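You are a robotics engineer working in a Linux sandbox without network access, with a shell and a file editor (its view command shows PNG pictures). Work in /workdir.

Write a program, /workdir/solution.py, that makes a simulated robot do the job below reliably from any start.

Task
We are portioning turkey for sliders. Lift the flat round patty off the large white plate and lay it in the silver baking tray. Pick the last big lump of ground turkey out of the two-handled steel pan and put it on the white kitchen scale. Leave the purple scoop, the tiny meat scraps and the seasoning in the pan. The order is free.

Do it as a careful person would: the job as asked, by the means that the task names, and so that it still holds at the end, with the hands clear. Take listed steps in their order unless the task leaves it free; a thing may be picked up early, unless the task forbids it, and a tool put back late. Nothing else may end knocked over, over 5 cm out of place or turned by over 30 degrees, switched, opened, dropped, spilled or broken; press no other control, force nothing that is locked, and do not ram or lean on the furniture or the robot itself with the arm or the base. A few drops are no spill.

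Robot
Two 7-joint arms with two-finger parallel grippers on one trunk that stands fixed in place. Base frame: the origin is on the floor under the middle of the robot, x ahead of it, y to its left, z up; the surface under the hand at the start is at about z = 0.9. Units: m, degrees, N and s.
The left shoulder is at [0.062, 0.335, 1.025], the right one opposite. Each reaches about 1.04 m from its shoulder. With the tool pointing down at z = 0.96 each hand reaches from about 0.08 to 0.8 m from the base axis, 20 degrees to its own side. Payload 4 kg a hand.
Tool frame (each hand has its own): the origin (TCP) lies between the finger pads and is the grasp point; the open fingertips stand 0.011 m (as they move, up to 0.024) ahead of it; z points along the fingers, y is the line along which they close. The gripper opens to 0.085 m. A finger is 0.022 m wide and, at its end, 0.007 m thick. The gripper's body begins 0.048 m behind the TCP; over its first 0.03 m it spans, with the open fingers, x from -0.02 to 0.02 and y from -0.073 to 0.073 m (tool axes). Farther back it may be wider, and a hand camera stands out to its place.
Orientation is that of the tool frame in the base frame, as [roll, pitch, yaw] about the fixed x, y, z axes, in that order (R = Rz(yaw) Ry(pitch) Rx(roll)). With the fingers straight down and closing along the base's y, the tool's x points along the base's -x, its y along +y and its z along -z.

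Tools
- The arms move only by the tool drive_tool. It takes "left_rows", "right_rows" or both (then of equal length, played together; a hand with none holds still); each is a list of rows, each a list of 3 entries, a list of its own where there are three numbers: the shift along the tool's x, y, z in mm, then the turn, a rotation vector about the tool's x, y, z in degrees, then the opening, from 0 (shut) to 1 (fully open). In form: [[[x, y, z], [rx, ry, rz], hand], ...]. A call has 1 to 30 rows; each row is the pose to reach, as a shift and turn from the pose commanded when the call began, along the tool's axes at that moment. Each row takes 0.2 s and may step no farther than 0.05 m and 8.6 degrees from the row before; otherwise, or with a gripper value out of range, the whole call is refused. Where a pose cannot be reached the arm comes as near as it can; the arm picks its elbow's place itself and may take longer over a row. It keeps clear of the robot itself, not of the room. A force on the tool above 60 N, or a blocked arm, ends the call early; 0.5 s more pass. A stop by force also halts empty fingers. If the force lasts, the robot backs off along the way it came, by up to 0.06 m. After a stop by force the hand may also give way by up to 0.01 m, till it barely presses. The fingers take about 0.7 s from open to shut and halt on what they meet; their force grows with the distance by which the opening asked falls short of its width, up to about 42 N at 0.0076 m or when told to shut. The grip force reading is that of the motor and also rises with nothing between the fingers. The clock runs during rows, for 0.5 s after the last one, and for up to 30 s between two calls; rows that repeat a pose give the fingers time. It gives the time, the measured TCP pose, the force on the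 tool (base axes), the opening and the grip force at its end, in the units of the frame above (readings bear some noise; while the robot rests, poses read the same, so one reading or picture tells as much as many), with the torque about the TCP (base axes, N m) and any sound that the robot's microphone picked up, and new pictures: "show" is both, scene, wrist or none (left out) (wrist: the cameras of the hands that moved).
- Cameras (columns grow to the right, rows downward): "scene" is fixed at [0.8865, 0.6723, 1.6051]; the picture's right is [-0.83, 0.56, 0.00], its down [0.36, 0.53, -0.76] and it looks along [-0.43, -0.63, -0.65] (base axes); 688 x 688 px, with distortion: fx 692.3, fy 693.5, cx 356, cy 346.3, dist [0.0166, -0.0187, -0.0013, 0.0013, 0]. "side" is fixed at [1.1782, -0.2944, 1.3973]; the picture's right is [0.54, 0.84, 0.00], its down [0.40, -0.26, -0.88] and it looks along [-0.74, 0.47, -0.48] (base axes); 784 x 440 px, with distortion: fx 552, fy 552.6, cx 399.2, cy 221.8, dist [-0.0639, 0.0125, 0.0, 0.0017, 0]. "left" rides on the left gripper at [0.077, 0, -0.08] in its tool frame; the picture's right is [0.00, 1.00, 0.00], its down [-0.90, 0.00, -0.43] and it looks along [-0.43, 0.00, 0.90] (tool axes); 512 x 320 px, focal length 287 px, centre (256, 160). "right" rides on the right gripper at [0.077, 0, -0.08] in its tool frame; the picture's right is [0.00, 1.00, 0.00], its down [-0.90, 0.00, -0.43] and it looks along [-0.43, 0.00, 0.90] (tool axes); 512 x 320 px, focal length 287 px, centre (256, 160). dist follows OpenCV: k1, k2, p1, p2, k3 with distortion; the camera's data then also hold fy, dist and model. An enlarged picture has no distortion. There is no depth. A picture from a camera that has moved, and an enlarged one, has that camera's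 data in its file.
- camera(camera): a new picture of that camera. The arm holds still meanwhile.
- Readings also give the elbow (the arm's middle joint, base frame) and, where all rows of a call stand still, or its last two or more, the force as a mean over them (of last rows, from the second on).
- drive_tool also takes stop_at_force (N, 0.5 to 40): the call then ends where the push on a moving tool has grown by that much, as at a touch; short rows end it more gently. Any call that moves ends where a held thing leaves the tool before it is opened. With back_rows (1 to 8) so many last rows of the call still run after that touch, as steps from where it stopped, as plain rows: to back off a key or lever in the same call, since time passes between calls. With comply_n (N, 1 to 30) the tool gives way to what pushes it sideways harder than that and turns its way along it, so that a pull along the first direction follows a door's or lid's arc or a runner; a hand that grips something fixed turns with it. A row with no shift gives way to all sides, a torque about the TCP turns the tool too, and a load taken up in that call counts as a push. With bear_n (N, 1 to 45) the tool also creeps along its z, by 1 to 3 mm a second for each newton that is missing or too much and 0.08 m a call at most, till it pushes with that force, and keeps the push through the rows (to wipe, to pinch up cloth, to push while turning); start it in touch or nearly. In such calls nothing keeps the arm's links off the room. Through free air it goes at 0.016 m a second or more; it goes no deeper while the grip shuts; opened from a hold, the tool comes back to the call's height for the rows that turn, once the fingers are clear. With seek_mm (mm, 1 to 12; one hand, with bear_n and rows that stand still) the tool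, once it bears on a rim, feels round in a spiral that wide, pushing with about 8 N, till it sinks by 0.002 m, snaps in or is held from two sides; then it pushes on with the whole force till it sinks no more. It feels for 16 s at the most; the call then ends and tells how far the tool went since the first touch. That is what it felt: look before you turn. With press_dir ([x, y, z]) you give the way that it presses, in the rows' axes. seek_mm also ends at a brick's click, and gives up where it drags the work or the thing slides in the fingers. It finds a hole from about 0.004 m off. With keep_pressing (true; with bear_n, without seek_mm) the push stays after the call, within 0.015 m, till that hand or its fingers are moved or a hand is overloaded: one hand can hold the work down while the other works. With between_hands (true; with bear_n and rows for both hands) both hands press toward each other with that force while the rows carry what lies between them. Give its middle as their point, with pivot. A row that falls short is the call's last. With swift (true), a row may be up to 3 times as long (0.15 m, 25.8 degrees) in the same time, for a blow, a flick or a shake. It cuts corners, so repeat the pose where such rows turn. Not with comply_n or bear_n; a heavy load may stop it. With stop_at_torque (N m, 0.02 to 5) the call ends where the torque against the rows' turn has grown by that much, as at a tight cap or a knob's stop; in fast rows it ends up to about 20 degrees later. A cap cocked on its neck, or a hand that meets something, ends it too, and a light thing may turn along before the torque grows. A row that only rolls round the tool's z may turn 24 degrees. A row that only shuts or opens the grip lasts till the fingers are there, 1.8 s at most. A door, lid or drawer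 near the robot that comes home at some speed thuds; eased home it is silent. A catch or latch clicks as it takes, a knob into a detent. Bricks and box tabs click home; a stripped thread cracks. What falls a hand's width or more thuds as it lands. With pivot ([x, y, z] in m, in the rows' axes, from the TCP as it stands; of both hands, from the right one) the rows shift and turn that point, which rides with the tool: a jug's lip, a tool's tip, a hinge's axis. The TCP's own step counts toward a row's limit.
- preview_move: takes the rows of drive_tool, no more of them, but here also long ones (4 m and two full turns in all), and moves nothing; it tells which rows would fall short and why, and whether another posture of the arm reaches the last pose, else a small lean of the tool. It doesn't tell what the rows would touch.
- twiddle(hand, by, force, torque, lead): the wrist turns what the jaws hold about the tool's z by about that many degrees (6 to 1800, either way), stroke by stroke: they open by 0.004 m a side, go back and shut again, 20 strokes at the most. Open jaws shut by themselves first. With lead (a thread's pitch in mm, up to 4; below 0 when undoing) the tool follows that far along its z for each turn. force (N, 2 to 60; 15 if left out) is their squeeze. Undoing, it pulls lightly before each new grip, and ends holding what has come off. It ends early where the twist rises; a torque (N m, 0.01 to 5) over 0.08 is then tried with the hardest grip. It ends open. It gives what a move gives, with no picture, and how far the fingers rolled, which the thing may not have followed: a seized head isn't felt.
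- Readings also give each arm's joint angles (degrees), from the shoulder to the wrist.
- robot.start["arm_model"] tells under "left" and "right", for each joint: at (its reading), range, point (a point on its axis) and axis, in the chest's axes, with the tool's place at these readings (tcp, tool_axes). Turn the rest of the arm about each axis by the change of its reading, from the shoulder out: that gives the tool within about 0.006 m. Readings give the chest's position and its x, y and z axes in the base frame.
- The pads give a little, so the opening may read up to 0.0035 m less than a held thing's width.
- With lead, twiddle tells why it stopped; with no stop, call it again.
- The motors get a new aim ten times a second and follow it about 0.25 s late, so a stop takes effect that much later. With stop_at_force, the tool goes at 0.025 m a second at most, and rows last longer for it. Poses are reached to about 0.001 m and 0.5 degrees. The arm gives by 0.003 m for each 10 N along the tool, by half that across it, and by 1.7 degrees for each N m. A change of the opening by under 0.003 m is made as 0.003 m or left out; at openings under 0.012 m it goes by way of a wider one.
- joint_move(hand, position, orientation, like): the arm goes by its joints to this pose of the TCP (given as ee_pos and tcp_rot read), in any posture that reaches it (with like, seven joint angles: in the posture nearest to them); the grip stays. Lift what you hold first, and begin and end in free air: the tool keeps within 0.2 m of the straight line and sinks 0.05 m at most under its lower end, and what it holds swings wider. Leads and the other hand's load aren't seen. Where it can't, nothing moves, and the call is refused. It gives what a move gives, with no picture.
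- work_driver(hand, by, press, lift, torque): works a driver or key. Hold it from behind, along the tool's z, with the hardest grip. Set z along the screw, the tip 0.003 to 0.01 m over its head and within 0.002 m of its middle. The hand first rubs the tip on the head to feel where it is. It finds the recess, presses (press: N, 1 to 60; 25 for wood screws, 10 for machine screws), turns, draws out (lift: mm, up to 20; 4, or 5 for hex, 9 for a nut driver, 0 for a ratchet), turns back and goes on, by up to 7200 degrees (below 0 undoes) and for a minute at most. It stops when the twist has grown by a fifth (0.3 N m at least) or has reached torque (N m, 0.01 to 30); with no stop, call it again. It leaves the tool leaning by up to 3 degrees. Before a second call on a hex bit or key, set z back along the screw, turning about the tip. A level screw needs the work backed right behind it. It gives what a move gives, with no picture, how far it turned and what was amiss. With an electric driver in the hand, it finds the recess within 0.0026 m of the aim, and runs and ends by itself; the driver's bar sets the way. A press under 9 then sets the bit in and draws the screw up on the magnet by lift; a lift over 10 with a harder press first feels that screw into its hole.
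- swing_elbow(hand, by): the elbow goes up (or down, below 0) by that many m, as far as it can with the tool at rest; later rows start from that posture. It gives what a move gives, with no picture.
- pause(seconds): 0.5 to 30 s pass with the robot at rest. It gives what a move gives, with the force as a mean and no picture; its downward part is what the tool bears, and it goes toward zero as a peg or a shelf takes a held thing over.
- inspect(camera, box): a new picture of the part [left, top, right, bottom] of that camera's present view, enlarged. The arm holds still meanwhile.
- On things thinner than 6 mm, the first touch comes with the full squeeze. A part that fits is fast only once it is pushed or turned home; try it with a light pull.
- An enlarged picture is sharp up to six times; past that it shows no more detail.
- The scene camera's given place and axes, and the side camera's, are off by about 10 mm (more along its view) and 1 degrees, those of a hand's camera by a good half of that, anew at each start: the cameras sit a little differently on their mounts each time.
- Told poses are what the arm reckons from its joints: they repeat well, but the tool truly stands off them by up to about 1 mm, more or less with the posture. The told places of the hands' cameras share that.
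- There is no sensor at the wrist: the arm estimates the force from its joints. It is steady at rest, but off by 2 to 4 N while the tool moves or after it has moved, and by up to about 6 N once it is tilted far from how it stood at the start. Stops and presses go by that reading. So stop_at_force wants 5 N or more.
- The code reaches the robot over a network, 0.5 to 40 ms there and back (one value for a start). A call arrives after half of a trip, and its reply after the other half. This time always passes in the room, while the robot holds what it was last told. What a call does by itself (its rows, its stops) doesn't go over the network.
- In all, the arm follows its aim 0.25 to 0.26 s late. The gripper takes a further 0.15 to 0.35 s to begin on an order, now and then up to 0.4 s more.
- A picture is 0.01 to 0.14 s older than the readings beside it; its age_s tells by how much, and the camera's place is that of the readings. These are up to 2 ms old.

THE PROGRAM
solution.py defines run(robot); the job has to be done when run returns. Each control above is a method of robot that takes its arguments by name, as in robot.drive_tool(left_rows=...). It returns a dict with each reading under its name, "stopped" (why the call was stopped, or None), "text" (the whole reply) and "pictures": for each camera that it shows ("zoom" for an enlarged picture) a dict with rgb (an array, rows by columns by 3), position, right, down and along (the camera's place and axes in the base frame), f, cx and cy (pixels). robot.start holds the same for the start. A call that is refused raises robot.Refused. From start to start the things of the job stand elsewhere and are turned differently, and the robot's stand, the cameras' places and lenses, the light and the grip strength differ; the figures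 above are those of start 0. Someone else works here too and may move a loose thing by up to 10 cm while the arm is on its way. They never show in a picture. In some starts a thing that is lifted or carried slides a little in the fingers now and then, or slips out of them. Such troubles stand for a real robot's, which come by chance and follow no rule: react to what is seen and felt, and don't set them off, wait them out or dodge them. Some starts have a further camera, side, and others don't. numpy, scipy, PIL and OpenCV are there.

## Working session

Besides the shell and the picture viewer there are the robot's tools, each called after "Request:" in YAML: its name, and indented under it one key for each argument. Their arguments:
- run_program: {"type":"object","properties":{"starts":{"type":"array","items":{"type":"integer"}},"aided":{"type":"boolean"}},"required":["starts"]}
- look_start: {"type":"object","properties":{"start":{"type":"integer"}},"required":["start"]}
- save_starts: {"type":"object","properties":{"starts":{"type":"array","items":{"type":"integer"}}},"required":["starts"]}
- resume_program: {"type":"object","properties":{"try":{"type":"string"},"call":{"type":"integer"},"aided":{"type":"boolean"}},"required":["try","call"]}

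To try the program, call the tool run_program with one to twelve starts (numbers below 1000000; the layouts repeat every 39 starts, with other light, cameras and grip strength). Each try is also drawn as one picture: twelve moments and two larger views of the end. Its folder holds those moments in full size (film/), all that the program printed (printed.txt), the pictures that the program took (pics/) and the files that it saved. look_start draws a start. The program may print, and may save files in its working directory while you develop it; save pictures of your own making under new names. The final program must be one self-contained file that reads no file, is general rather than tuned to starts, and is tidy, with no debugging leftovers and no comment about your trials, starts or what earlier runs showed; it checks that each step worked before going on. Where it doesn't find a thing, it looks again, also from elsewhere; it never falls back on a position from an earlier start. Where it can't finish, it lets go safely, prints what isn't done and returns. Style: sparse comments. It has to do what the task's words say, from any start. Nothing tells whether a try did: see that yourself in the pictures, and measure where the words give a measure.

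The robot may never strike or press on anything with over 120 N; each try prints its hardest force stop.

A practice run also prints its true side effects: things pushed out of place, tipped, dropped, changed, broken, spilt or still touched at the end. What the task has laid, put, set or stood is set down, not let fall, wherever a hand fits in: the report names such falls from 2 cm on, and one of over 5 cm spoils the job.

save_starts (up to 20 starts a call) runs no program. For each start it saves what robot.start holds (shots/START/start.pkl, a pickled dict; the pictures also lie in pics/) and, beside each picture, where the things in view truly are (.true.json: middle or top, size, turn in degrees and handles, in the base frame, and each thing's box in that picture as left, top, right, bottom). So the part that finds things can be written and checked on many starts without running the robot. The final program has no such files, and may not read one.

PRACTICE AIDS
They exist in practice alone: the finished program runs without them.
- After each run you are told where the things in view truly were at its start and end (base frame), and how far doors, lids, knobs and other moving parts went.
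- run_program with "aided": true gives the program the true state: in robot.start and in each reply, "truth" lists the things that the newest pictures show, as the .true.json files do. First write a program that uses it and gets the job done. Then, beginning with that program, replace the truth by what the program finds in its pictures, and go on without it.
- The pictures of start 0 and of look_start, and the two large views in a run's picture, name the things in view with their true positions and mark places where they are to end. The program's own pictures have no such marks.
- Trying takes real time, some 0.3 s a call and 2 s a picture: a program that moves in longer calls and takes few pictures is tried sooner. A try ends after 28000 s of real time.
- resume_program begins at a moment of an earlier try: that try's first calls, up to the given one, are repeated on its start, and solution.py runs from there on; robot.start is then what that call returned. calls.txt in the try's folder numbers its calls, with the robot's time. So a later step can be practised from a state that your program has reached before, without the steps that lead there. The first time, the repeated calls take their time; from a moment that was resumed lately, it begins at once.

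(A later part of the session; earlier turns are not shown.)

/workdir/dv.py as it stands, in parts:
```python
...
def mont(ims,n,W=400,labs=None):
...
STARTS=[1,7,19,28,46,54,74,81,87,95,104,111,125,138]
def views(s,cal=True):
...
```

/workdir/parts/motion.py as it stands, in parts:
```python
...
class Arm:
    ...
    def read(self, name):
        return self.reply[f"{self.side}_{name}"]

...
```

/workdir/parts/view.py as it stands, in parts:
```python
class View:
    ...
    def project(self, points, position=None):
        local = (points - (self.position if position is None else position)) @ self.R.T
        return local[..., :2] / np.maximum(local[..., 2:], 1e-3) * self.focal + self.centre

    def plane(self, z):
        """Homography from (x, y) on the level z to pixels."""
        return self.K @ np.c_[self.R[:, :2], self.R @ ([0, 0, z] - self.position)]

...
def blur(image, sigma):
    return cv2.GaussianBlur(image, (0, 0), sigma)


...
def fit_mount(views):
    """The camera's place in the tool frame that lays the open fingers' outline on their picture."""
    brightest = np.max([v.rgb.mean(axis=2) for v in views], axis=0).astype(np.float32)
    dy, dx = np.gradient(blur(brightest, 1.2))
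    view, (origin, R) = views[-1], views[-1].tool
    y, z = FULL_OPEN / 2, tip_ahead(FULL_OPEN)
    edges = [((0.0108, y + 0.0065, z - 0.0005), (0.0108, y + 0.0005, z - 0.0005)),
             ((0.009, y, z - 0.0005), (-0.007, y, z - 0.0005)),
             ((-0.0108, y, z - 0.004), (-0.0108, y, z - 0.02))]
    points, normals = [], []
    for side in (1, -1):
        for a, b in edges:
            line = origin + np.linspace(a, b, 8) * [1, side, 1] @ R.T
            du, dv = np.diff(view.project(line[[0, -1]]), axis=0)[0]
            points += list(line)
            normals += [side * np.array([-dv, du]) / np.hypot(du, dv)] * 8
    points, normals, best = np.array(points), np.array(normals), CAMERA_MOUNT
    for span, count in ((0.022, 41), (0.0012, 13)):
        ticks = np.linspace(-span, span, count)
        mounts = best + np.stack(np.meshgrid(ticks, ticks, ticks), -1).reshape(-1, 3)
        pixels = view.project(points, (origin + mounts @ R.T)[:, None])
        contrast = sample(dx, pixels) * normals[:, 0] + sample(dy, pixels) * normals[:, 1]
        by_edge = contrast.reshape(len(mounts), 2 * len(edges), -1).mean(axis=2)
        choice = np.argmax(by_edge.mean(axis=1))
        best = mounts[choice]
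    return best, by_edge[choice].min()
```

```bash
cd /workdir; python - <<'E'
s=open('parts/view.py').read()
s=s.replace('''    edges = [((0.0108, y + 0.0065, z - 0.0005), (0.0108, y + 0.0005, z - 0.0005)),
             ((0.009, y, z - 0.0005), (-0.007, y, z - 0.0005)),
             ((-0.0108, y, z - 0.004), (-0.0108, y, z - 0.02))]''','''    edges = [((0.01, y + 0.0065, z), (0.01, y + 0.0005, z)),
             ((0.008, y, z), (-0.006, y, z)),
             ((-0.01, y, z - 0.003), (-0.01, y, z - 0.02))]''')
s+='''

def stereo(a, b, low, high):
    """The height of what each pixel of `a` shows, and how well it matches in `b` there."""
    def detail(view):
        return blur(view.log, 0.7) - blur(view.log, 2.5)

    def mean(image):
        return cv2.blur(image, (7, 7))

    first, second = detail(a), detail(b)
    power = mean(first * first)
    levels = np.arange(low, high, 0.0015)
    match = np.empty((len(levels), *first.shape), np.float32)
    for k, z in enumerate(levels):
        warp = b.plane(z) @ np.linalg.inv(a.plane(z))
        other = cv2.warpPerspective(second, warp, a.size, flags=cv2.INTER_LINEAR | cv2.WARP_INVERSE_MAP)
        match[k] = blur(mean(first * other) / np.sqrt((power + 2e-5) * (mean(other * other) + 2e-5)), 1.5)
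    best = match.argmax(axis=0)
    return levels[best], match.max(axis=0) * (best > 0) * (best < len(levels) - 1)
'''
open('parts/view.py','w').write(s)
E
rm -f /tmp/cal*.pkl; python - <<'E'
from dv import *
import time
ims=[];labs=[];q=[]
for s in STARTS:
    V=views(s); q+=[round(float(c[1])) for c in V['cal']]
    if s not in (19,74,104): continue
    for tag in('lump_far','lump_near','patty_far','patty_near'):
        t=time.time(); a,b=V[tag+'-1'],V[tag+'1']; z,m=stereo(a,b,0.89,0.99)
        col=cv2.applyColorMap(np.clip((z-0.9)/0.07*255,0,255).astype(np.uint8),cv2.COLORMAP_JET)[:,:,::-1]
        im=np.where((m>0.6)[...,None],col,a.rgb//3); ims.append(im); labs.append(f'{s} {tag} {time.time()-t:.1f}')
print(q)
mont(ims,4,400,labs)
E
```

```text
[25, 40, 41, 41, 20, 48, 5, 4, 36, 43, 30, 38, 35, 47, 17, 27, 22, 51, 13, 49, 40, 35, 25, 14, 23, 30, 31, 40]
```

View /tmp/m.png

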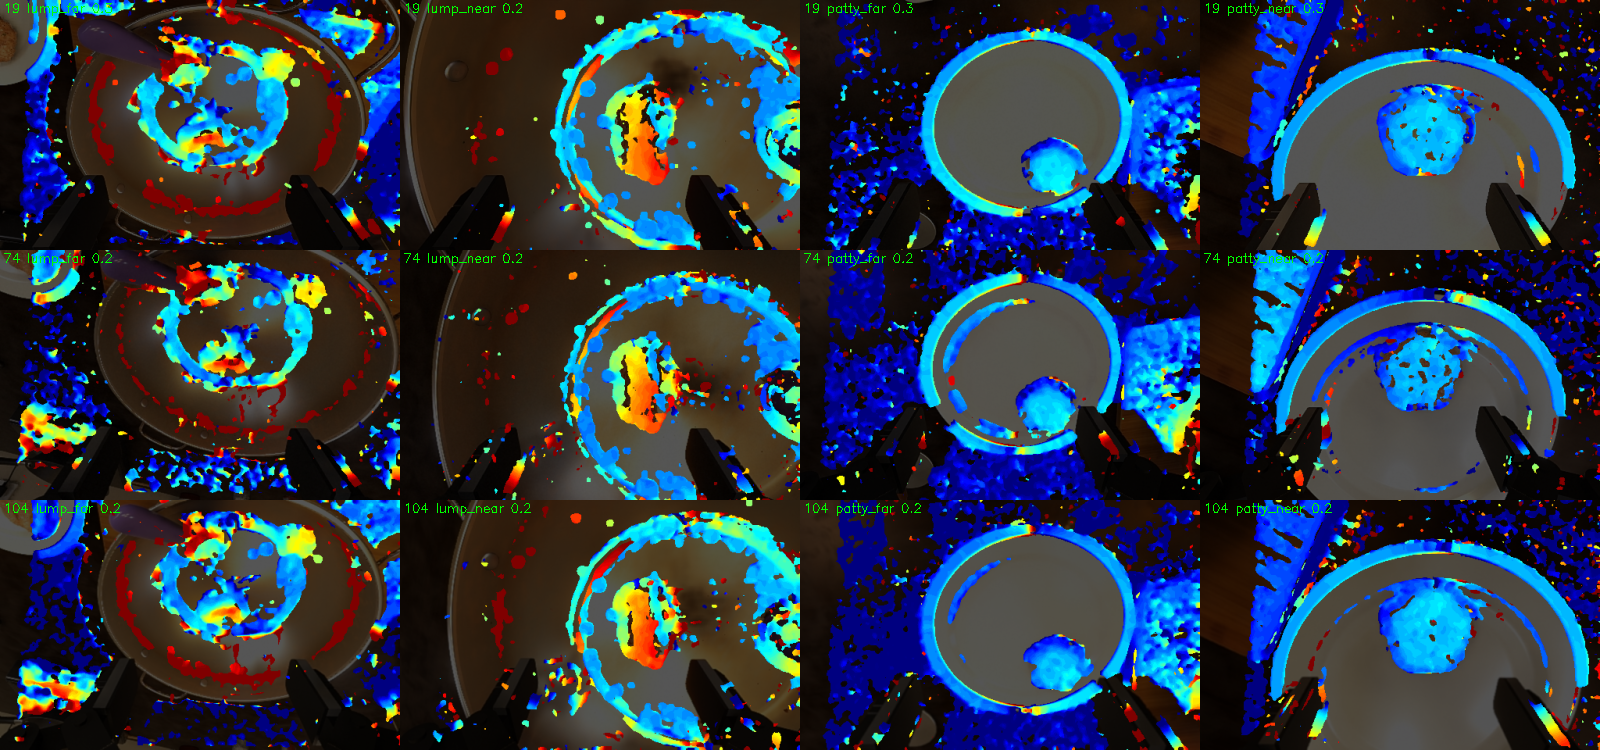

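```bash
cd /workdir; cat >> dv.py <<'E'
def feats(v):
    c=blur(v.rgb.astype(np.float32),1.2)+2; R,G,Bl=c.transpose(2,0,1)
    hue=(G-Bl)/np.maximum(R-Bl,1); sat=(R-Bl)/R
    d=blur(v.log,0.7)-blur(v.log,2.5); gy,gx=np.gradient(d)
    a,b,cc=blur(gx*gx,3),blur(gx*gy,3),blur(gy*gy,3)
    lo=np.sqrt(np.maximum((a+cc)/2-np.sqrt(((a-cc)/2)**2+b*b),0))
    return hue,sat,R,lo
E
python - <<'E'
from dv import *
ims=[];labs=[]
for s in (19,28,74,95,111):
    V=views(s)
    for tag in('lump_far1','lump_near1','patty_far1','ph_placed'):
        hue,sat,R,lo=feats(V[tag])
        col=cv2.applyColorMap(np.clip((hue-0.2)/0.5*255,0,255).astype(np.uint8),cv2.COLORMAP_JET)[:,:,::-1]
        ims.append(np.where((sat>0.25)[...,None],col,V[tag].rgb//2)); labs.append(f'{s} {tag}')
mont(ims,4,400,labs)
print('hue sat R tex (10/50/90) on meat')
for s in STARTS:
    V=views(s); o=[]
    for tag,k,dz,r in(('lump_far1','L',0.005,7),('lump_near1','L',0.012,14),('patty_far1','P',0.008,16),('patty_near1','P',0.008,30),('ph_placed','P',0.008,20)):
        v=V[tag]; u,w=v.project(v.d['T'][k]+[0,0,dz]).astype(int); F=feats(v)
        o.append(' '.join('%.2f'%np.median(f[w-r:w+r,u-r:u+r]) if i<2 else '%d'%(np.median(f[w-r:w+r,u-r:u+r])*(1 if i==2 else 1000)) for i,f in enumerate(F)))
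    print(s,' | '.join(o))
E
```

```text
hue sat R tex (10/50/90) on meat
1 0.46 0.70 248 34 | 0.35 0.74 195 42 | 0.46 0.68 242 17 | 0.43 0.69 220 17 | 0.45 0.72 219 17
7 0.43 0.70 132 60 | 0.41 0.74 188 65 | 0.47 0.66 237 22 | 0.48 0.64 253 18 | 0.44 0.68 227 23
19 0.49 0.64 227 61 | 0.36 0.78 157 60 | 0.59 0.59 250 33 | 0.50 0.66 248 27 | 0.56 0.65 251 28
28 0.42 0.78 212 32 | 0.38 0.81 189 38 | 0.43 0.72 234 28 | 0.41 0.70 225 35 | 0.42 0.75 226 33
46 0.48 0.72 227 52 | 0.43 0.74 242 48 | 0.47 0.68 245 24 | 0.44 0.68 233 26 | 0.42 0.72 212 28
54 0.47 0.69 221 30 | 0.41 0.78 230 37 | 0.50 0.65 254 16 | 0.43 0.65 241 24 | 0.41 0.73 243 22
74 0.43 0.72 218 47 | 0.41 0.74 198 51 | 0.45 0.67 225 30 | 0.43 0.65 220 30 | 0.41 0.71 201 33
81 0.44 0.71 207 28 | 0.35 0.77 168 30 | 0.47 0.68 252 13 | 0.44 0.68 221 15 | 0.44 0.74 233 15
87 0.43 0.74 232 39 | 0.36 0.80 173 43 | 0.47 0.72 233 34 | 0.44 0.70 216 34 | 0.43 0.73 201 35
95 0.45 0.66 238 48 | 0.36 0.70 175 54 | 0.48 0.63 248 25 | 0.43 0.64 221 27 | 0.43 0.66 236 27
104 0.49 0.67 235 32 | 0.42 0.74 220 41 | 0.50 0.60 244 13 | 0.48 0.62 232 16 | 0.43 0.73 219 18
111 0.44 0.75 245 45 | 0.38 0.79 203 51 | 0.45 0.69 227 27 | 0.43 0.67 207 32 | 0.41 0.71 221 31
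125 0.47 0.66 220 27 | 0.38 0.78 197 34 | 0.56 0.60 255 14 | 0.46 0.64 253 20 | 0.40 0.72 221 24
138 0.45 0.71 218 38 | 0.40 0.75 216 42 | 0.48 0.66 251 17 | 0.46 0.67 245 19 | 0.43 0.70 218 21
```

View /tmp/m.png

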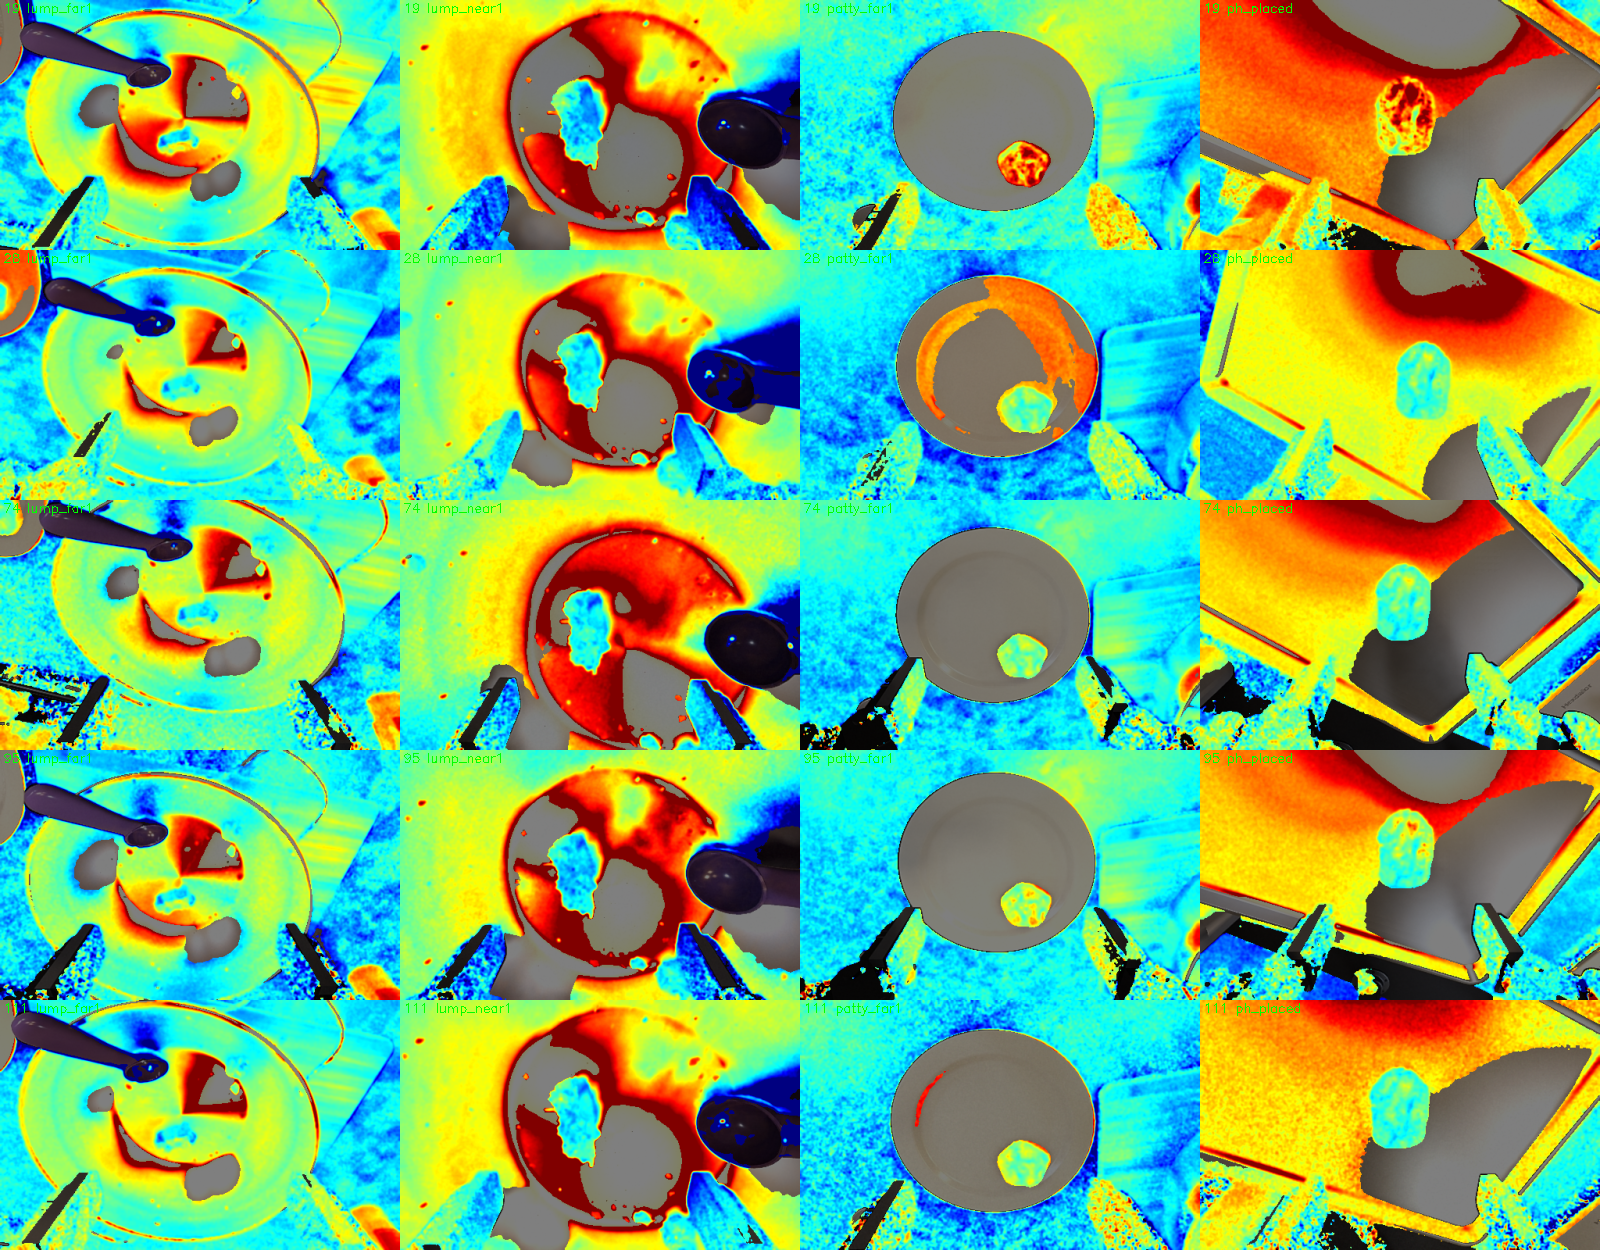

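```bash
cd /workdir && ls && ls parts runs | head -80 && cat parts/motion.py
```

```text
dv.py
fing.py
lib0.py
mont.py
parts
pics
runs
sheet.py
shots
solution.py
start0
tab.py
parts:
aided.py
motion.py
view.py

runs:
003_start0
004_start2
005_start2
006_start13
006_start20
006_start23
006_start24
006_start27
006_start9
007_start0
008_start0
009_start1
009_start19
009_start28
009_start7
010_start104
010_start111
010_start125
010_start138
010_start46
010_start54
010_start74
010_start81
010_start87
010_start95
import cv2
import numpy as np
from scipy import ndimage
from scipy.spatial.transform import Rotation

SHOULDER = {"left": np.array([0.062, 0.335, 1.025]), "right": np.array([0.062, -0.335, 1.025])}
WRIST_TO_TCP, WRIST_REACH = 0.31, 0.712
FULL_OPEN = 0.085
CAMERA_MOUNT = np.array([0.077, 0.0, -0.08])
DOWN = np.diag([-1.0, 1.0, -1.0])


def unit(degrees):
    return np.array([np.cos(np.radians(degrees)), np.sin(np.radians(degrees))])


def bearing(v):
    return np.degrees(np.arctan2(v[1], v[0]))


def wrap(degrees, period=360.0):
    return (degrees + period / 2) % period - period / 2


def make_pose(position, yaw, lean=(0.0, 0.0)):
    """A pose is [x, y, z, yaw, lean_x, lean_y]; lean is how far the fingers point off plumb."""
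    return np.array([*position, yaw, *lean], float)


def lean_matrix(lean):
    return Rotation.from_rotvec([lean[1], -lean[0], 0.0], degrees=True).as_matrix()


def axes(pose):
    return lean_matrix(pose[4:]) @ Rotation.from_euler("z", pose[3], degrees=True).as_matrix() @ DOWN


def shifted(pose, offset):
    return pose + np.r_[offset, 0, 0, 0]


def tip_ahead(width):
    """How far the fingertips stand ahead of the TCP; they swing on links as they close."""
    return 0.011 + np.sqrt(0.0575 ** 2 - (0.037 - (FULL_OPEN - width) / 2) ** 2) - 0.044


class Arm:
    def __init__(self, robot, side):
        self.robot, self.side = robot, side
        self.sign = 1 if side == "left" else -1
        self.reply = robot.start
        self.width = min(self.read("grip_width"), FULL_OPEN)

    def read(self, name):
        return self.reply[f"{self.side}_{name}"]

    def frame(self):
        return np.array(self.read("ee_pos")), Rotation.from_euler("xyz", self.read("tcp_rot"), degrees=True).as_matrix()

    def mid_yaw(self, position):
        return bearing(position[:2] - SHOULDER[self.side][:2]) + 180 * self.sign

    def pose(self):
        position, R = self.frame()
        lean = np.degrees(np.arccos(np.clip(-R[2, 2], -1, 1))) * unit(bearing(R[:2, 2]))
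        yaw = bearing((lean_matrix(lean).T @ R @ DOWN)[:2, 0])
        by_joint = self.mid_yaw(position) - self.sign * self.read("joint angles")[6]
        return make_pose(position, by_joint + wrap(yaw - by_joint), lean)

    def in_reach(self, pose, lean_dir=None):
        """The pose, leant just enough to bring the wrist within reach."""
        arm = pose[:3] - SHOULDER[self.side]
        lean_dir = unit(bearing(arm)) if lean_dir is None else lean_dir
        leans = pose[4:] + np.arange(0, 45, 0.25)[:, None] * lean_dir
        angle = np.radians(np.linalg.norm(leans, axis=1))
        fingers = np.c_[np.radians(leans) * np.sinc(angle / np.pi)[:, None], -np.cos(angle)]
        excess = np.maximum(np.linalg.norm(arm - WRIST_TO_TCP * fingers, axis=1) - WRIST_REACH, 0)
        return np.r_[pose[:4], leans[np.argmin(excess)]]

    def drive(self, rows, **options):
        self.reply = self.robot.drive_tool(**{f"{self.side}_rows": rows}, **options)
        return self.reply["stopped"]

    def move(self, *waypoints, step=0.04, width=None, **options):
        """Go through the waypoints; gives the reason if the motion was cut short."""
        self.width = self.width if width is None else width
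        corners = np.array([self.pose(), *waypoints])
        path = np.concatenate([np.linspace(a, b, 24, endpoint=False) for a, b in zip(corners, corners[1:])] + [corners[-1:]])
        path[1:] = [self.in_reach(p) for p in path[1:]]
        delta = np.diff(path, axis=0)
        turn = np.abs(delta[:, 3]) + np.linalg.norm(delta[:, 4:], axis=1)
        effort = np.r_[0, np.cumsum(np.maximum(np.linalg.norm(delta[:, :3], axis=1) / step, turn / 7.5) + 1e-9)]
        marks = np.linspace(0, effort[-1], int(np.ceil(effort[-1])) + 1)[1:]
        poses = np.array([np.interp(marks, effort, column) for column in path.T]).T
        for first in range(0, len(poses), 30):
            position, R = self.frame()
            rows = [[(1000 * R.T @ (p[:3] - position)).tolist(),
                     Rotation.from_matrix(R.T @ axes(p)).as_rotvec(degrees=True).tolist(),
                     self.width / FULL_OPEN] for p in poses[first:first + 30]]
            if self.drive(rows, **options):
                return self.reply["stopped"]
        return None

    def grip(self, width, **options):
        self.width = float(np.clip(width, 0, FULL_OPEN))
        self.drive([[[0, 0, 0], [0, 0, 0], self.width / FULL_OPEN]] * 2, **options)
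```

```bash
cd /workdir && cat parts/view.py && cat dv.py && cat mont.py
```

```text
class View:
    """One picture with its camera. A hand camera's place follows its arm's measured `mount`."""

    def __init__(self, picture, arm=None):
        self.rgb = np.asarray(picture["rgb"])
        self.arm, self.told = arm, np.asarray(picture["position"], float)
        self.tool = arm.frame() if arm else None
        self.R = np.array([picture["right"], picture["down"], picture["along"]], float)
        self.focal = np.array([picture["f"], picture.get("fy", picture["f"])], float)
        self.centre = np.array([picture["cx"], picture["cy"]], float) - 0.5
        self.size = self.rgb.shape[1::-1]
        self.K = np.array([[self.focal[0], 0, self.centre[0]], [0, self.focal[1], self.centre[1]], [0, 0, 1]])
        if picture.get("dist") is not None:
            self.rgb = cv2.undistort(self.rgb, self.K, np.asarray(picture["dist"], float))
        self.log = np.log(self.rgb.astype(np.float32).mean(axis=2) + 8)

    @property
    def position(self):
        return self.tool[0] + self.tool[1] @ self.arm.mount if self.arm else self.told

    def project(self, points, position=None):
        local = (points - (self.position if position is None else position)) @ self.R.T
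        return local[..., :2] / np.maximum(local[..., 2:], 1e-3) * self.focal + self.centre

    def plane(self, z):
        """Homography from (x, y) on the level z to pixels."""
        return self.K @ np.c_[self.R[:, :2], self.R @ ([0, 0, z] - self.position)]

    def lift(self, pixels, z):
        rays = np.c_[(pixels - self.centre) / self.focal, np.ones(len(pixels))] @ self.R
        return self.position + rays * ((z - self.position[2]) / np.minimum(rays[:, 2], -1e-3))[:, None]


def blur(image, sigma):
    return cv2.GaussianBlur(image, (0, 0), sigma)


def sample(image, pixels):
    flat = pixels.reshape(-1, 2)
    return ndimage.map_coordinates(image, flat.T[::-1], order=1).reshape(pixels.shape[:-1])


def edge_field(log_image, softness):
    """Directions towards the brighter side, of length near 1 on any clear edge."""
    dy, dx = np.gradient(blur(log_image, 1.0))
    norm = np.hypot(dx, dy) + softness
    return dx / norm, dy / norm


def fit_mount(views):
    """The camera's place in the tool frame that lays the open fingers' outline on their picture."""
    brightest = np.max([v.rgb.mean(axis=2) for v in views], axis=0).astype(np.float32)
    dy, dx = np.gradient(blur(brightest, 1.2))
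    view, (origin, R) = views[-1], views[-1].tool
    y, z = FULL_OPEN / 2, tip_ahead(FULL_OPEN)
    edges = [((0.01, y + 0.0065, z), (0.01, y + 0.0005, z)),
             ((0.008, y, z), (-0.006, y, z)),
             ((-0.01, y, z - 0.003), (-0.01, y, z - 0.02))]
    points, normals = [], []
    for side in (1, -1):
        for a, b in edges:
            line = origin + np.linspace(a, b, 8) * [1, side, 1] @ R.T
            du, dv = np.diff(view.project(line[[0, -1]]), axis=0)[0]
            points += list(line)
            normals += [side * np.array([-dv, du]) / np.hypot(du, dv)] * 8
    points, normals, best = np.array(points), np.array(normals), CAMERA_MOUNT
    for span, count in ((0.022, 41), (0.0012, 13)):
        ticks = np.linspace(-span, span, count)
        mounts = best + np.stack(np.meshgrid(ticks, ticks, ticks), -1).reshape(-1, 3)
        pixels = view.project(points, (origin + mounts @ R.T)[:, None])
        contrast = sample(dx, pixels) * normals[:, 0] + sample(dy, pixels) * normals[:, 1]
        by_edge = contrast.reshape(len(mounts), 2 * len(edges), -1).mean(axis=2)
        choice = np.argmax(by_edge.mean(axis=1))
        best = mounts[choice]
    return best, by_edge[choice].min()


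def stereo(a, b, low, high):
    """The height of what each pixel of `a` shows, and how well it matches in `b` there."""
    def detail(view):
        return blur(view.log, 0.7) - blur(view.log, 2.5)

    def mean(image):
        return cv2.blur(image, (7, 7))

    first, second = detail(a), detail(b)
    power = mean(first * first)
    levels = np.arange(low, high, 0.0015)
    match = np.empty((len(levels), *first.shape), np.float32)
    for k, z in enumerate(levels):
        warp = b.plane(z) @ np.linalg.inv(a.plane(z))
        other = cv2.warpPerspective(second, warp, a.size, flags=cv2.INTER_LINEAR | cv2.WARP_INVERSE_MAP)
        match[k] = blur(mean(first * other) / np.sqrt((power + 2e-5) * (mean(other * other) + 2e-5)), 1.5)
    best = match.argmax(axis=0)
    return levels[best], match.max(axis=0) * (best > 0) * (best < len(levels) - 1)
import pickle,numpy as np,cv2,glob
def load(s):
    f=sorted(glob.glob(f'runs/*_start{s}/data.pkl'))[-1]
    return {d['tag']:d for d in pickle.load(open(f,'rb'))}
def mont(ims,n,W=400,labs=None):
    out=[]
    for i,im in enumerate(ims):
        if im.ndim==2: im=np.dstack([im]*3)
        im=np.clip(im,0,255).astype(np.uint8); h=int(W*0.625); sc=min(W/im.shape[1],h/im.shape[0])
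        im=cv2.resize(im,None,fx=sc,fy=sc,interpolation=cv2.INTER_AREA); o=np.zeros((h,W,3),np.uint8); o[:min(h,im.shape[0]),:min(W,im.shape[1])]=im[:h,:W]
        if labs: cv2.putText(o,str(labs[i]),(3,12),0,0.42,(0,255,0),1)
        out.append(o)
    while len(out)%n: out.append(out[0]*0)
    cv2.imwrite('/tmp/m.png',np.vstack([np.hstack(out[i:i+n]) for i in range(0,len(out),n)])[:,:,::-1])
import os
for part in ('motion','view','find'):
    if os.path.exists(f'parts/{part}.py'): exec(open(f'parts/{part}.py').read())
class FA:
    def __init__(s): s.mount=CAMERA_MOUNT; s.f=None
    def frame(s): return s.f
STARTS=[1,7,19,28,46,54,74,81,87,95,104,111,125,138]
def views(s,cal=True):
    D=load(s); A={'left':FA(),'right':FA()}; V={}
    for t,d in D.items():
        a=A[d['side']]; a.f=d['frame']; V[t]=View(d['pic'],a); V[t].d=d
    if cal:
        f=f'/tmp/cal{s}.pkl'
        if not os.path.exists(f):
            pickle.dump([fit_mount([V[t] for t in ts]) for ts in (['survey_l','survey_pan','lump_far-1','lump_far1','lump_near-1','lump_near1'],['survey_r','patty_far-1','patty_far1','patty_near-1','patty_near1'])],open(f,'wb'))
        c=pickle.load(open(f,'rb')); A['left'].mount=c[0][0]; A['right'].mount=c[1][0]; V['cal']=c
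    return V
def feats(v):
    c=blur(v.rgb.astype(np.float32),1.2)+2; R,G,Bl=c.transpose(2,0,1)
    hue=(G-Bl)/np.maximum(R-Bl,1); sat=(R-Bl)/R
    d=blur(v.log,0.7)-blur(v.log,2.5); gy,gx=np.gradient(d)
    a,b,cc=blur(gx*gx,3),blur(gx*gy,3),blur(gy*gy,3)
    lo=np.sqrt(np.maximum((a+cc)/2-np.sqrt(((a-cc)/2)**2+b*b),0))
    return hue,sat,R,lo
import sys,cv2,numpy as np,os
n=int(sys.argv[1]); W=int(sys.argv[2]); ims=[]
for f in sys.argv[3:]:
    im=cv2.imread(f); w=W; h=int(w*0.625)
    sc=min(w/im.shape[1],h/im.shape[0]); im=cv2.resize(im,None,fx=sc,fy=sc,interpolation=cv2.INTER_AREA)
    o=np.zeros((h,w,3),np.uint8); o[:min(h,im.shape[0]),:min(w,im.shape[1])]=im[:h,:w]
    p=f.split('/'); lab=(p[1].split('_')[-1]+' ' if len(p)>2 else '')+os.path.basename(f)[:-4]
    cv2.putText(o,lab,(4,14),0,0.45,(0,255,0),1); ims.append(o)
while len(ims)%n: ims.append(ims[0]*0)
cv2.imwrite('/tmp/m.png',np.vstack([np.hstack(ims[i:i+n]) for i in range(0,len(ims),n)]))
```

```bash
cd /workdir && cat parts/aided.py
```

```text
import pickle
def truth(r,n):
    t=r['truth']; t=t['things'] if isinstance(t,dict) else t
    for x in t:
        if x['name']==n: return x
NAMES={'turkey patty':'P','ground turkey lump':'L','baking tray':'T','kitchen scale':'S','white patty plate':'W','purple portion scoop':'C'}
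def run(robot):
    D=[]; T={}
    def upd(r,tag):
        for n,k in NAMES.items():
            t=truth(r,n)
            if t:
                c=np.array(t['centre'])
                if k in T and np.linalg.norm(c-T[k])>0.006 and not tag.startswith(k.lower()+'h'): print('MOVED',k,T[k],c,tag,r.get('time_s'))
                T[k]=c
    def shot(a,tag,pause=True):
        if pause: a.reply=robot.pause(seconds=0.5)
        r=robot.camera(camera=a.side); upd(r,tag)
        D.append(dict(tag=tag,side=a.side,pic=r['pictures'][a.side],frame=a.frame(),width=a.read('grip_width'),T=dict(T),truth=r['truth']))
    def pair(a,p,tag,half=0.02):
        for s in (-1,1):
            a.move(shifted(p,axes(p)[:,1]*half*s)); shot(a,tag+str(s))
    def rel(a,k): return np.round((T[k]-a.read('ee_pos'))*1000).astype(int).tolist()
    try:
        upd(robot.start,'start')
        l,r=Arm(robot,'left'),Arm(robot,'right')
        r.move(make_pose([0.36,-0.2,1.22],0)); shot(r,'survey_r')
        r.move(make_pose([0.3,-0.56,1.2],-70))
        l.move(make_pose([0.28,0.25,1.22],0)); shot(l,'survey_l')
        l.move(make_pose([0.56,0.17,1.22],0)); shot(l,'survey_pan')
        pan=T['L'][:2]+[-0.032,0.003]
        pair(l,l.in_reach(make_pose([pan[0]-0.09,pan[1],1.14],10)),'lump_far')
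        g=l.in_reach(make_pose(T['L']+[0.002,0,0.015],112)); z=axes(g)[:,2]
        l.move(shifted(g,-0.17*z))
        pair(l,shifted(g,-0.075*z),'lump_near')
        g=l.in_reach(make_pose(T['L']+[0.002,0,0.015],112)); z=axes(g)[:,2]
        g[:2]-=z[:2]*0.01
        low=min((axes(g)@[x,y,tip_ahead(0.05)])[2] for x in(-.011,.011) for y in (-.032,.032))
        g[:3]+=z*(0.926-low-g[2])/z[2]
        l.move(shifted(g,-0.04*z),width=0.05); shot(l,'lump_pre',False)
        l.move(g,step=0.012); shot(l,'lump_at',False)
        w=0.03; f=[]
        while w>0.012:
            l.grip(w); f.append((l.read('grip_width'),l.read('grip_force')))
            if l.read('grip_force')>2.5: break
            w-=0.0032
        shot(l,'lh_grip',False); f.append(rel(l,'L'))
        up=shifted(g,-z*(1.1-g[2])/-z[2]); l.move(up,step=0.03); shot(l,'lh_up',False); f.append(rel(l,'L'))
        sc=T['S']+[0,0.018,0.009]; turn=-45
        lean=Rotation.from_euler('z',turn,degrees=True).as_matrix()[:2,:2]@g[4:]
        via=make_pose([*(pan+0.2*unit(165)),1.1],112,g[4:])
        l.move(via,make_pose([sc[0],sc[1],1.02],112+turn,lean)); shot(l,'lh_over',False); f.append(rel(l,'L'))
        sc=T['S']+[0,0.018,0.009]
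        d=make_pose([sc[0],sc[1],g[2]-0.001],112+turn,lean)
        l.move(shifted(d,[0,0,0.02])); l.move(d,step=0.008); l.grip(0.055)
        l.move(shifted(d,-0.09*axes(d)[:,2]),step=0.015); shot(l,'lh_placed',False)
        print('lump',f[-4:],np.round(T['L']-sc,3))
        l.move(shifted(d,[-0.05,0.1,0.24]),make_pose([0.36,0.62,1.25],260,(0,-5)),width=0.085); shot(l,'park_l')
        r.move(make_pose([0.5,-0.2,1.16],-20))
        pair(r,r.in_reach(make_pose([T['W'][0]-0.06,T['W'][1],1.1],-10)),'patty_far')
        yaw=bearing(T['P']-T['W'])
        def gp(z): return r.in_reach(make_pose([T['P'][0],T['P'][1],z],yaw-180),unit(yaw))
        g=gp(0.93); z=axes(g)[:,2]
        r.move(shifted(g,-0.14*z))
        pair(r,shifted(g,-0.07*z),'patty_near')
        g=gp(0.93); g[:2]-=z[:2]*0.012
        r.move(shifted(g,-0.02*z),step=0.02); shot(r,'patty_pre',False)
        r.move(shifted(g,0.025*z),step=0.005,stop_at_force=6); shot(r,'patty_at',False)
        W=0.046
        p=r.pose(); f=[round(p[2],4)]; g=shifted(p,-z*(tip_ahead(W)-0.011-0.0005))
        r.move(g); r.grip(0.066); r.grip(W); f+=[(r.read('grip_width'),r.read('grip_force'))]; t0=r.reply['time_s']
        tr=T['T'][:2]+[0,-0.04]; a0=bearing(g[:2]-pan); a1=a0+wrap(bearing(tr-pan)-a0); H=0.965
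        way=[make_pose([*g[:2],H],g[3],g[4:])]+[make_pose([*(pan+0.34*unit(a0+(a1-a0)*k)),H],g[3]) for k in (0.25,0.5,0.7)]+[make_pose([*tr,0.955],g[3])]
        s=r.move(*way,step=0.048); shot(r,'ph_over',False); f+=[s,round(r.reply['time_s']-t0,1),rel(r,'P'),r.read('grip_force')]
        shot(l,'park_l2',False)
        r.move(shifted(r.pose(),[0,0,-0.04]),step=0.005,stop_at_force=6); f.append(round(r.pose()[2],4)); r.grip(0.075)
        r.move(shifted(r.pose(),[0,0,0.1]),step=0.025); shot(r,'ph_placed',False)
        print('patty',f)
    finally:
        pickle.dump(D,open('data.pkl','wb'))
```

```bash
cd /workdir && cat > /tmp/a.py <<'E'
from dv import *
V=views(46)
tags=[t for t in V if t!='cal']
mont([V[t].rgb for t in tags],5,380,tags)
E
PYTHONPATH=. python /tmp/a.py
```

```text
Traceback (most recent call last):
  File "/tmp/a.py", line 1, in <module>
    from dv import *
  File "/workdir/dv.py", line 1, in <module>
    import pickle,numpy as np,cv2,glob
ModuleNotFoundError: No module named 'cv2'
```

View /tmp/m.png

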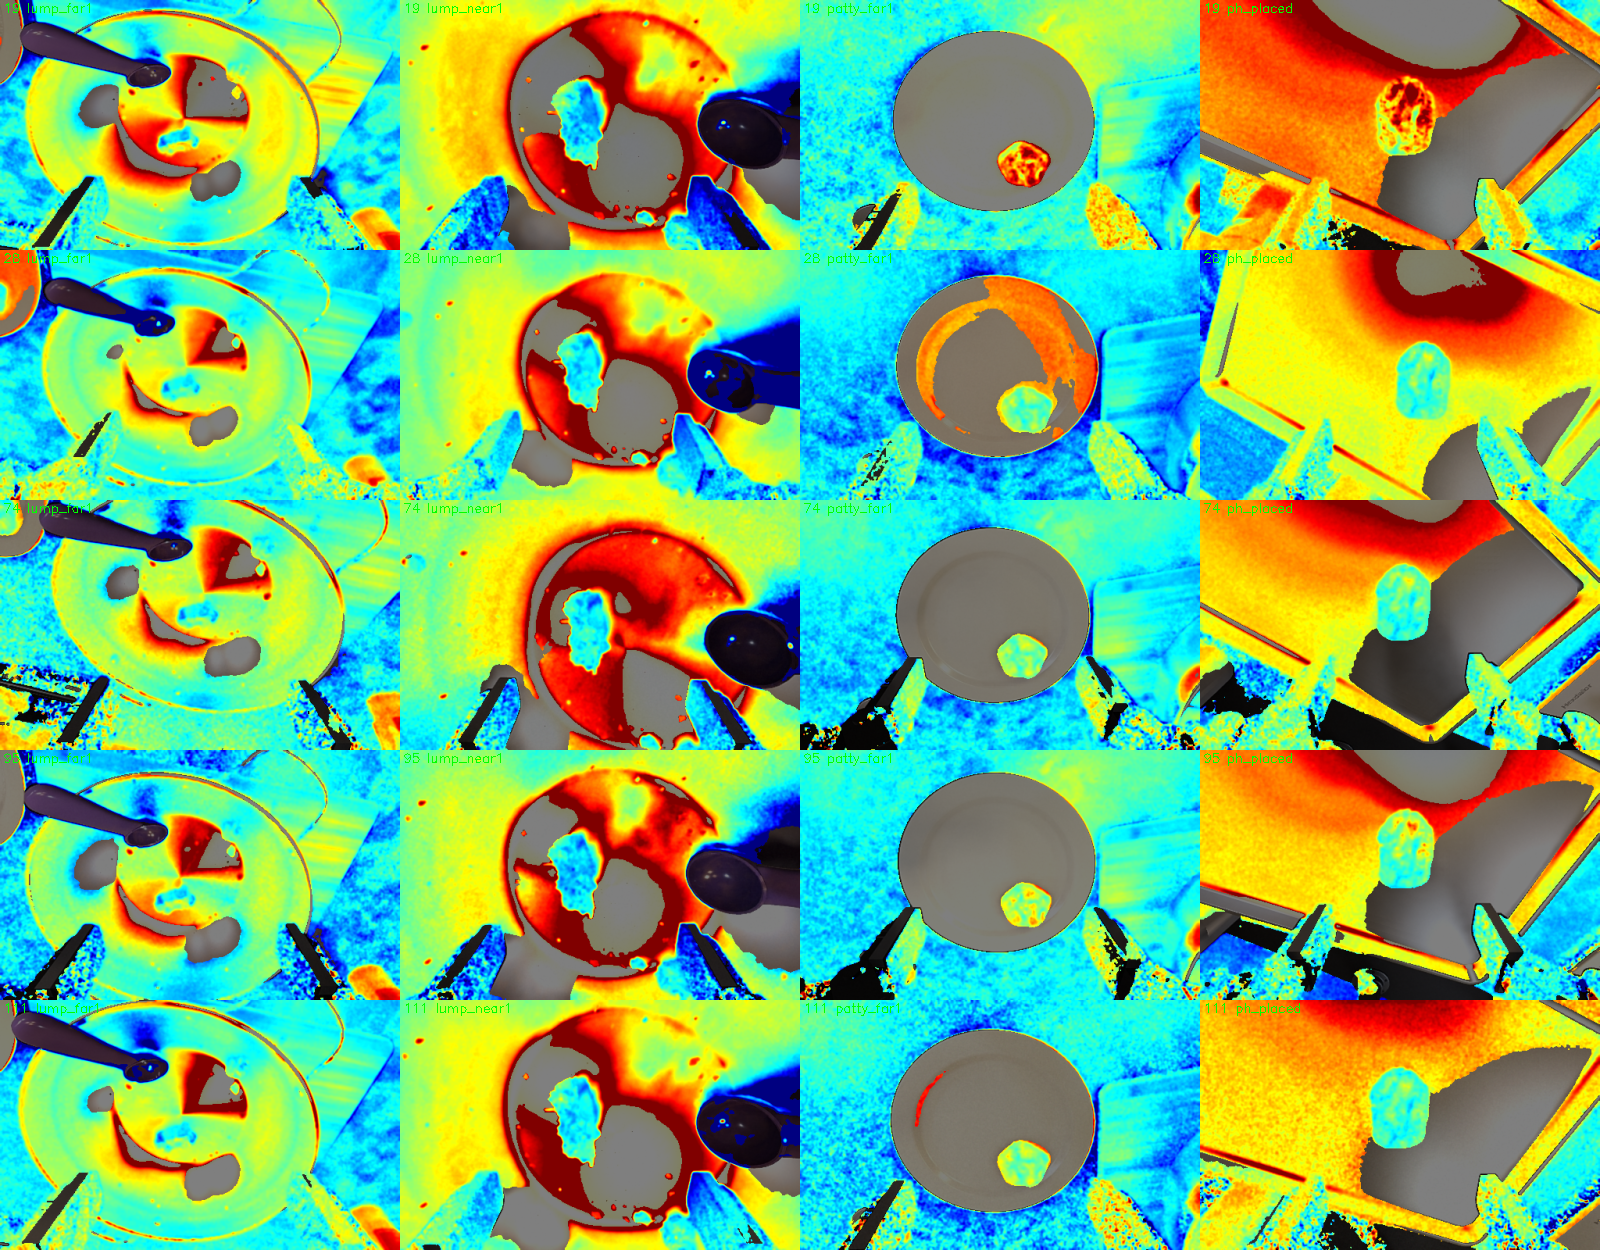

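```bash
cd /workdir && echo $PYTHONPATH; which python; cat > r.sh <<'E'
#!/bin/bash
cd /workdir; PYTHONPATH=$PYTHONPATH:/workdir python "$@"
E
chmod +x r.sh; ./r.sh /tmp/a.py
```

```text
/bin/python
```

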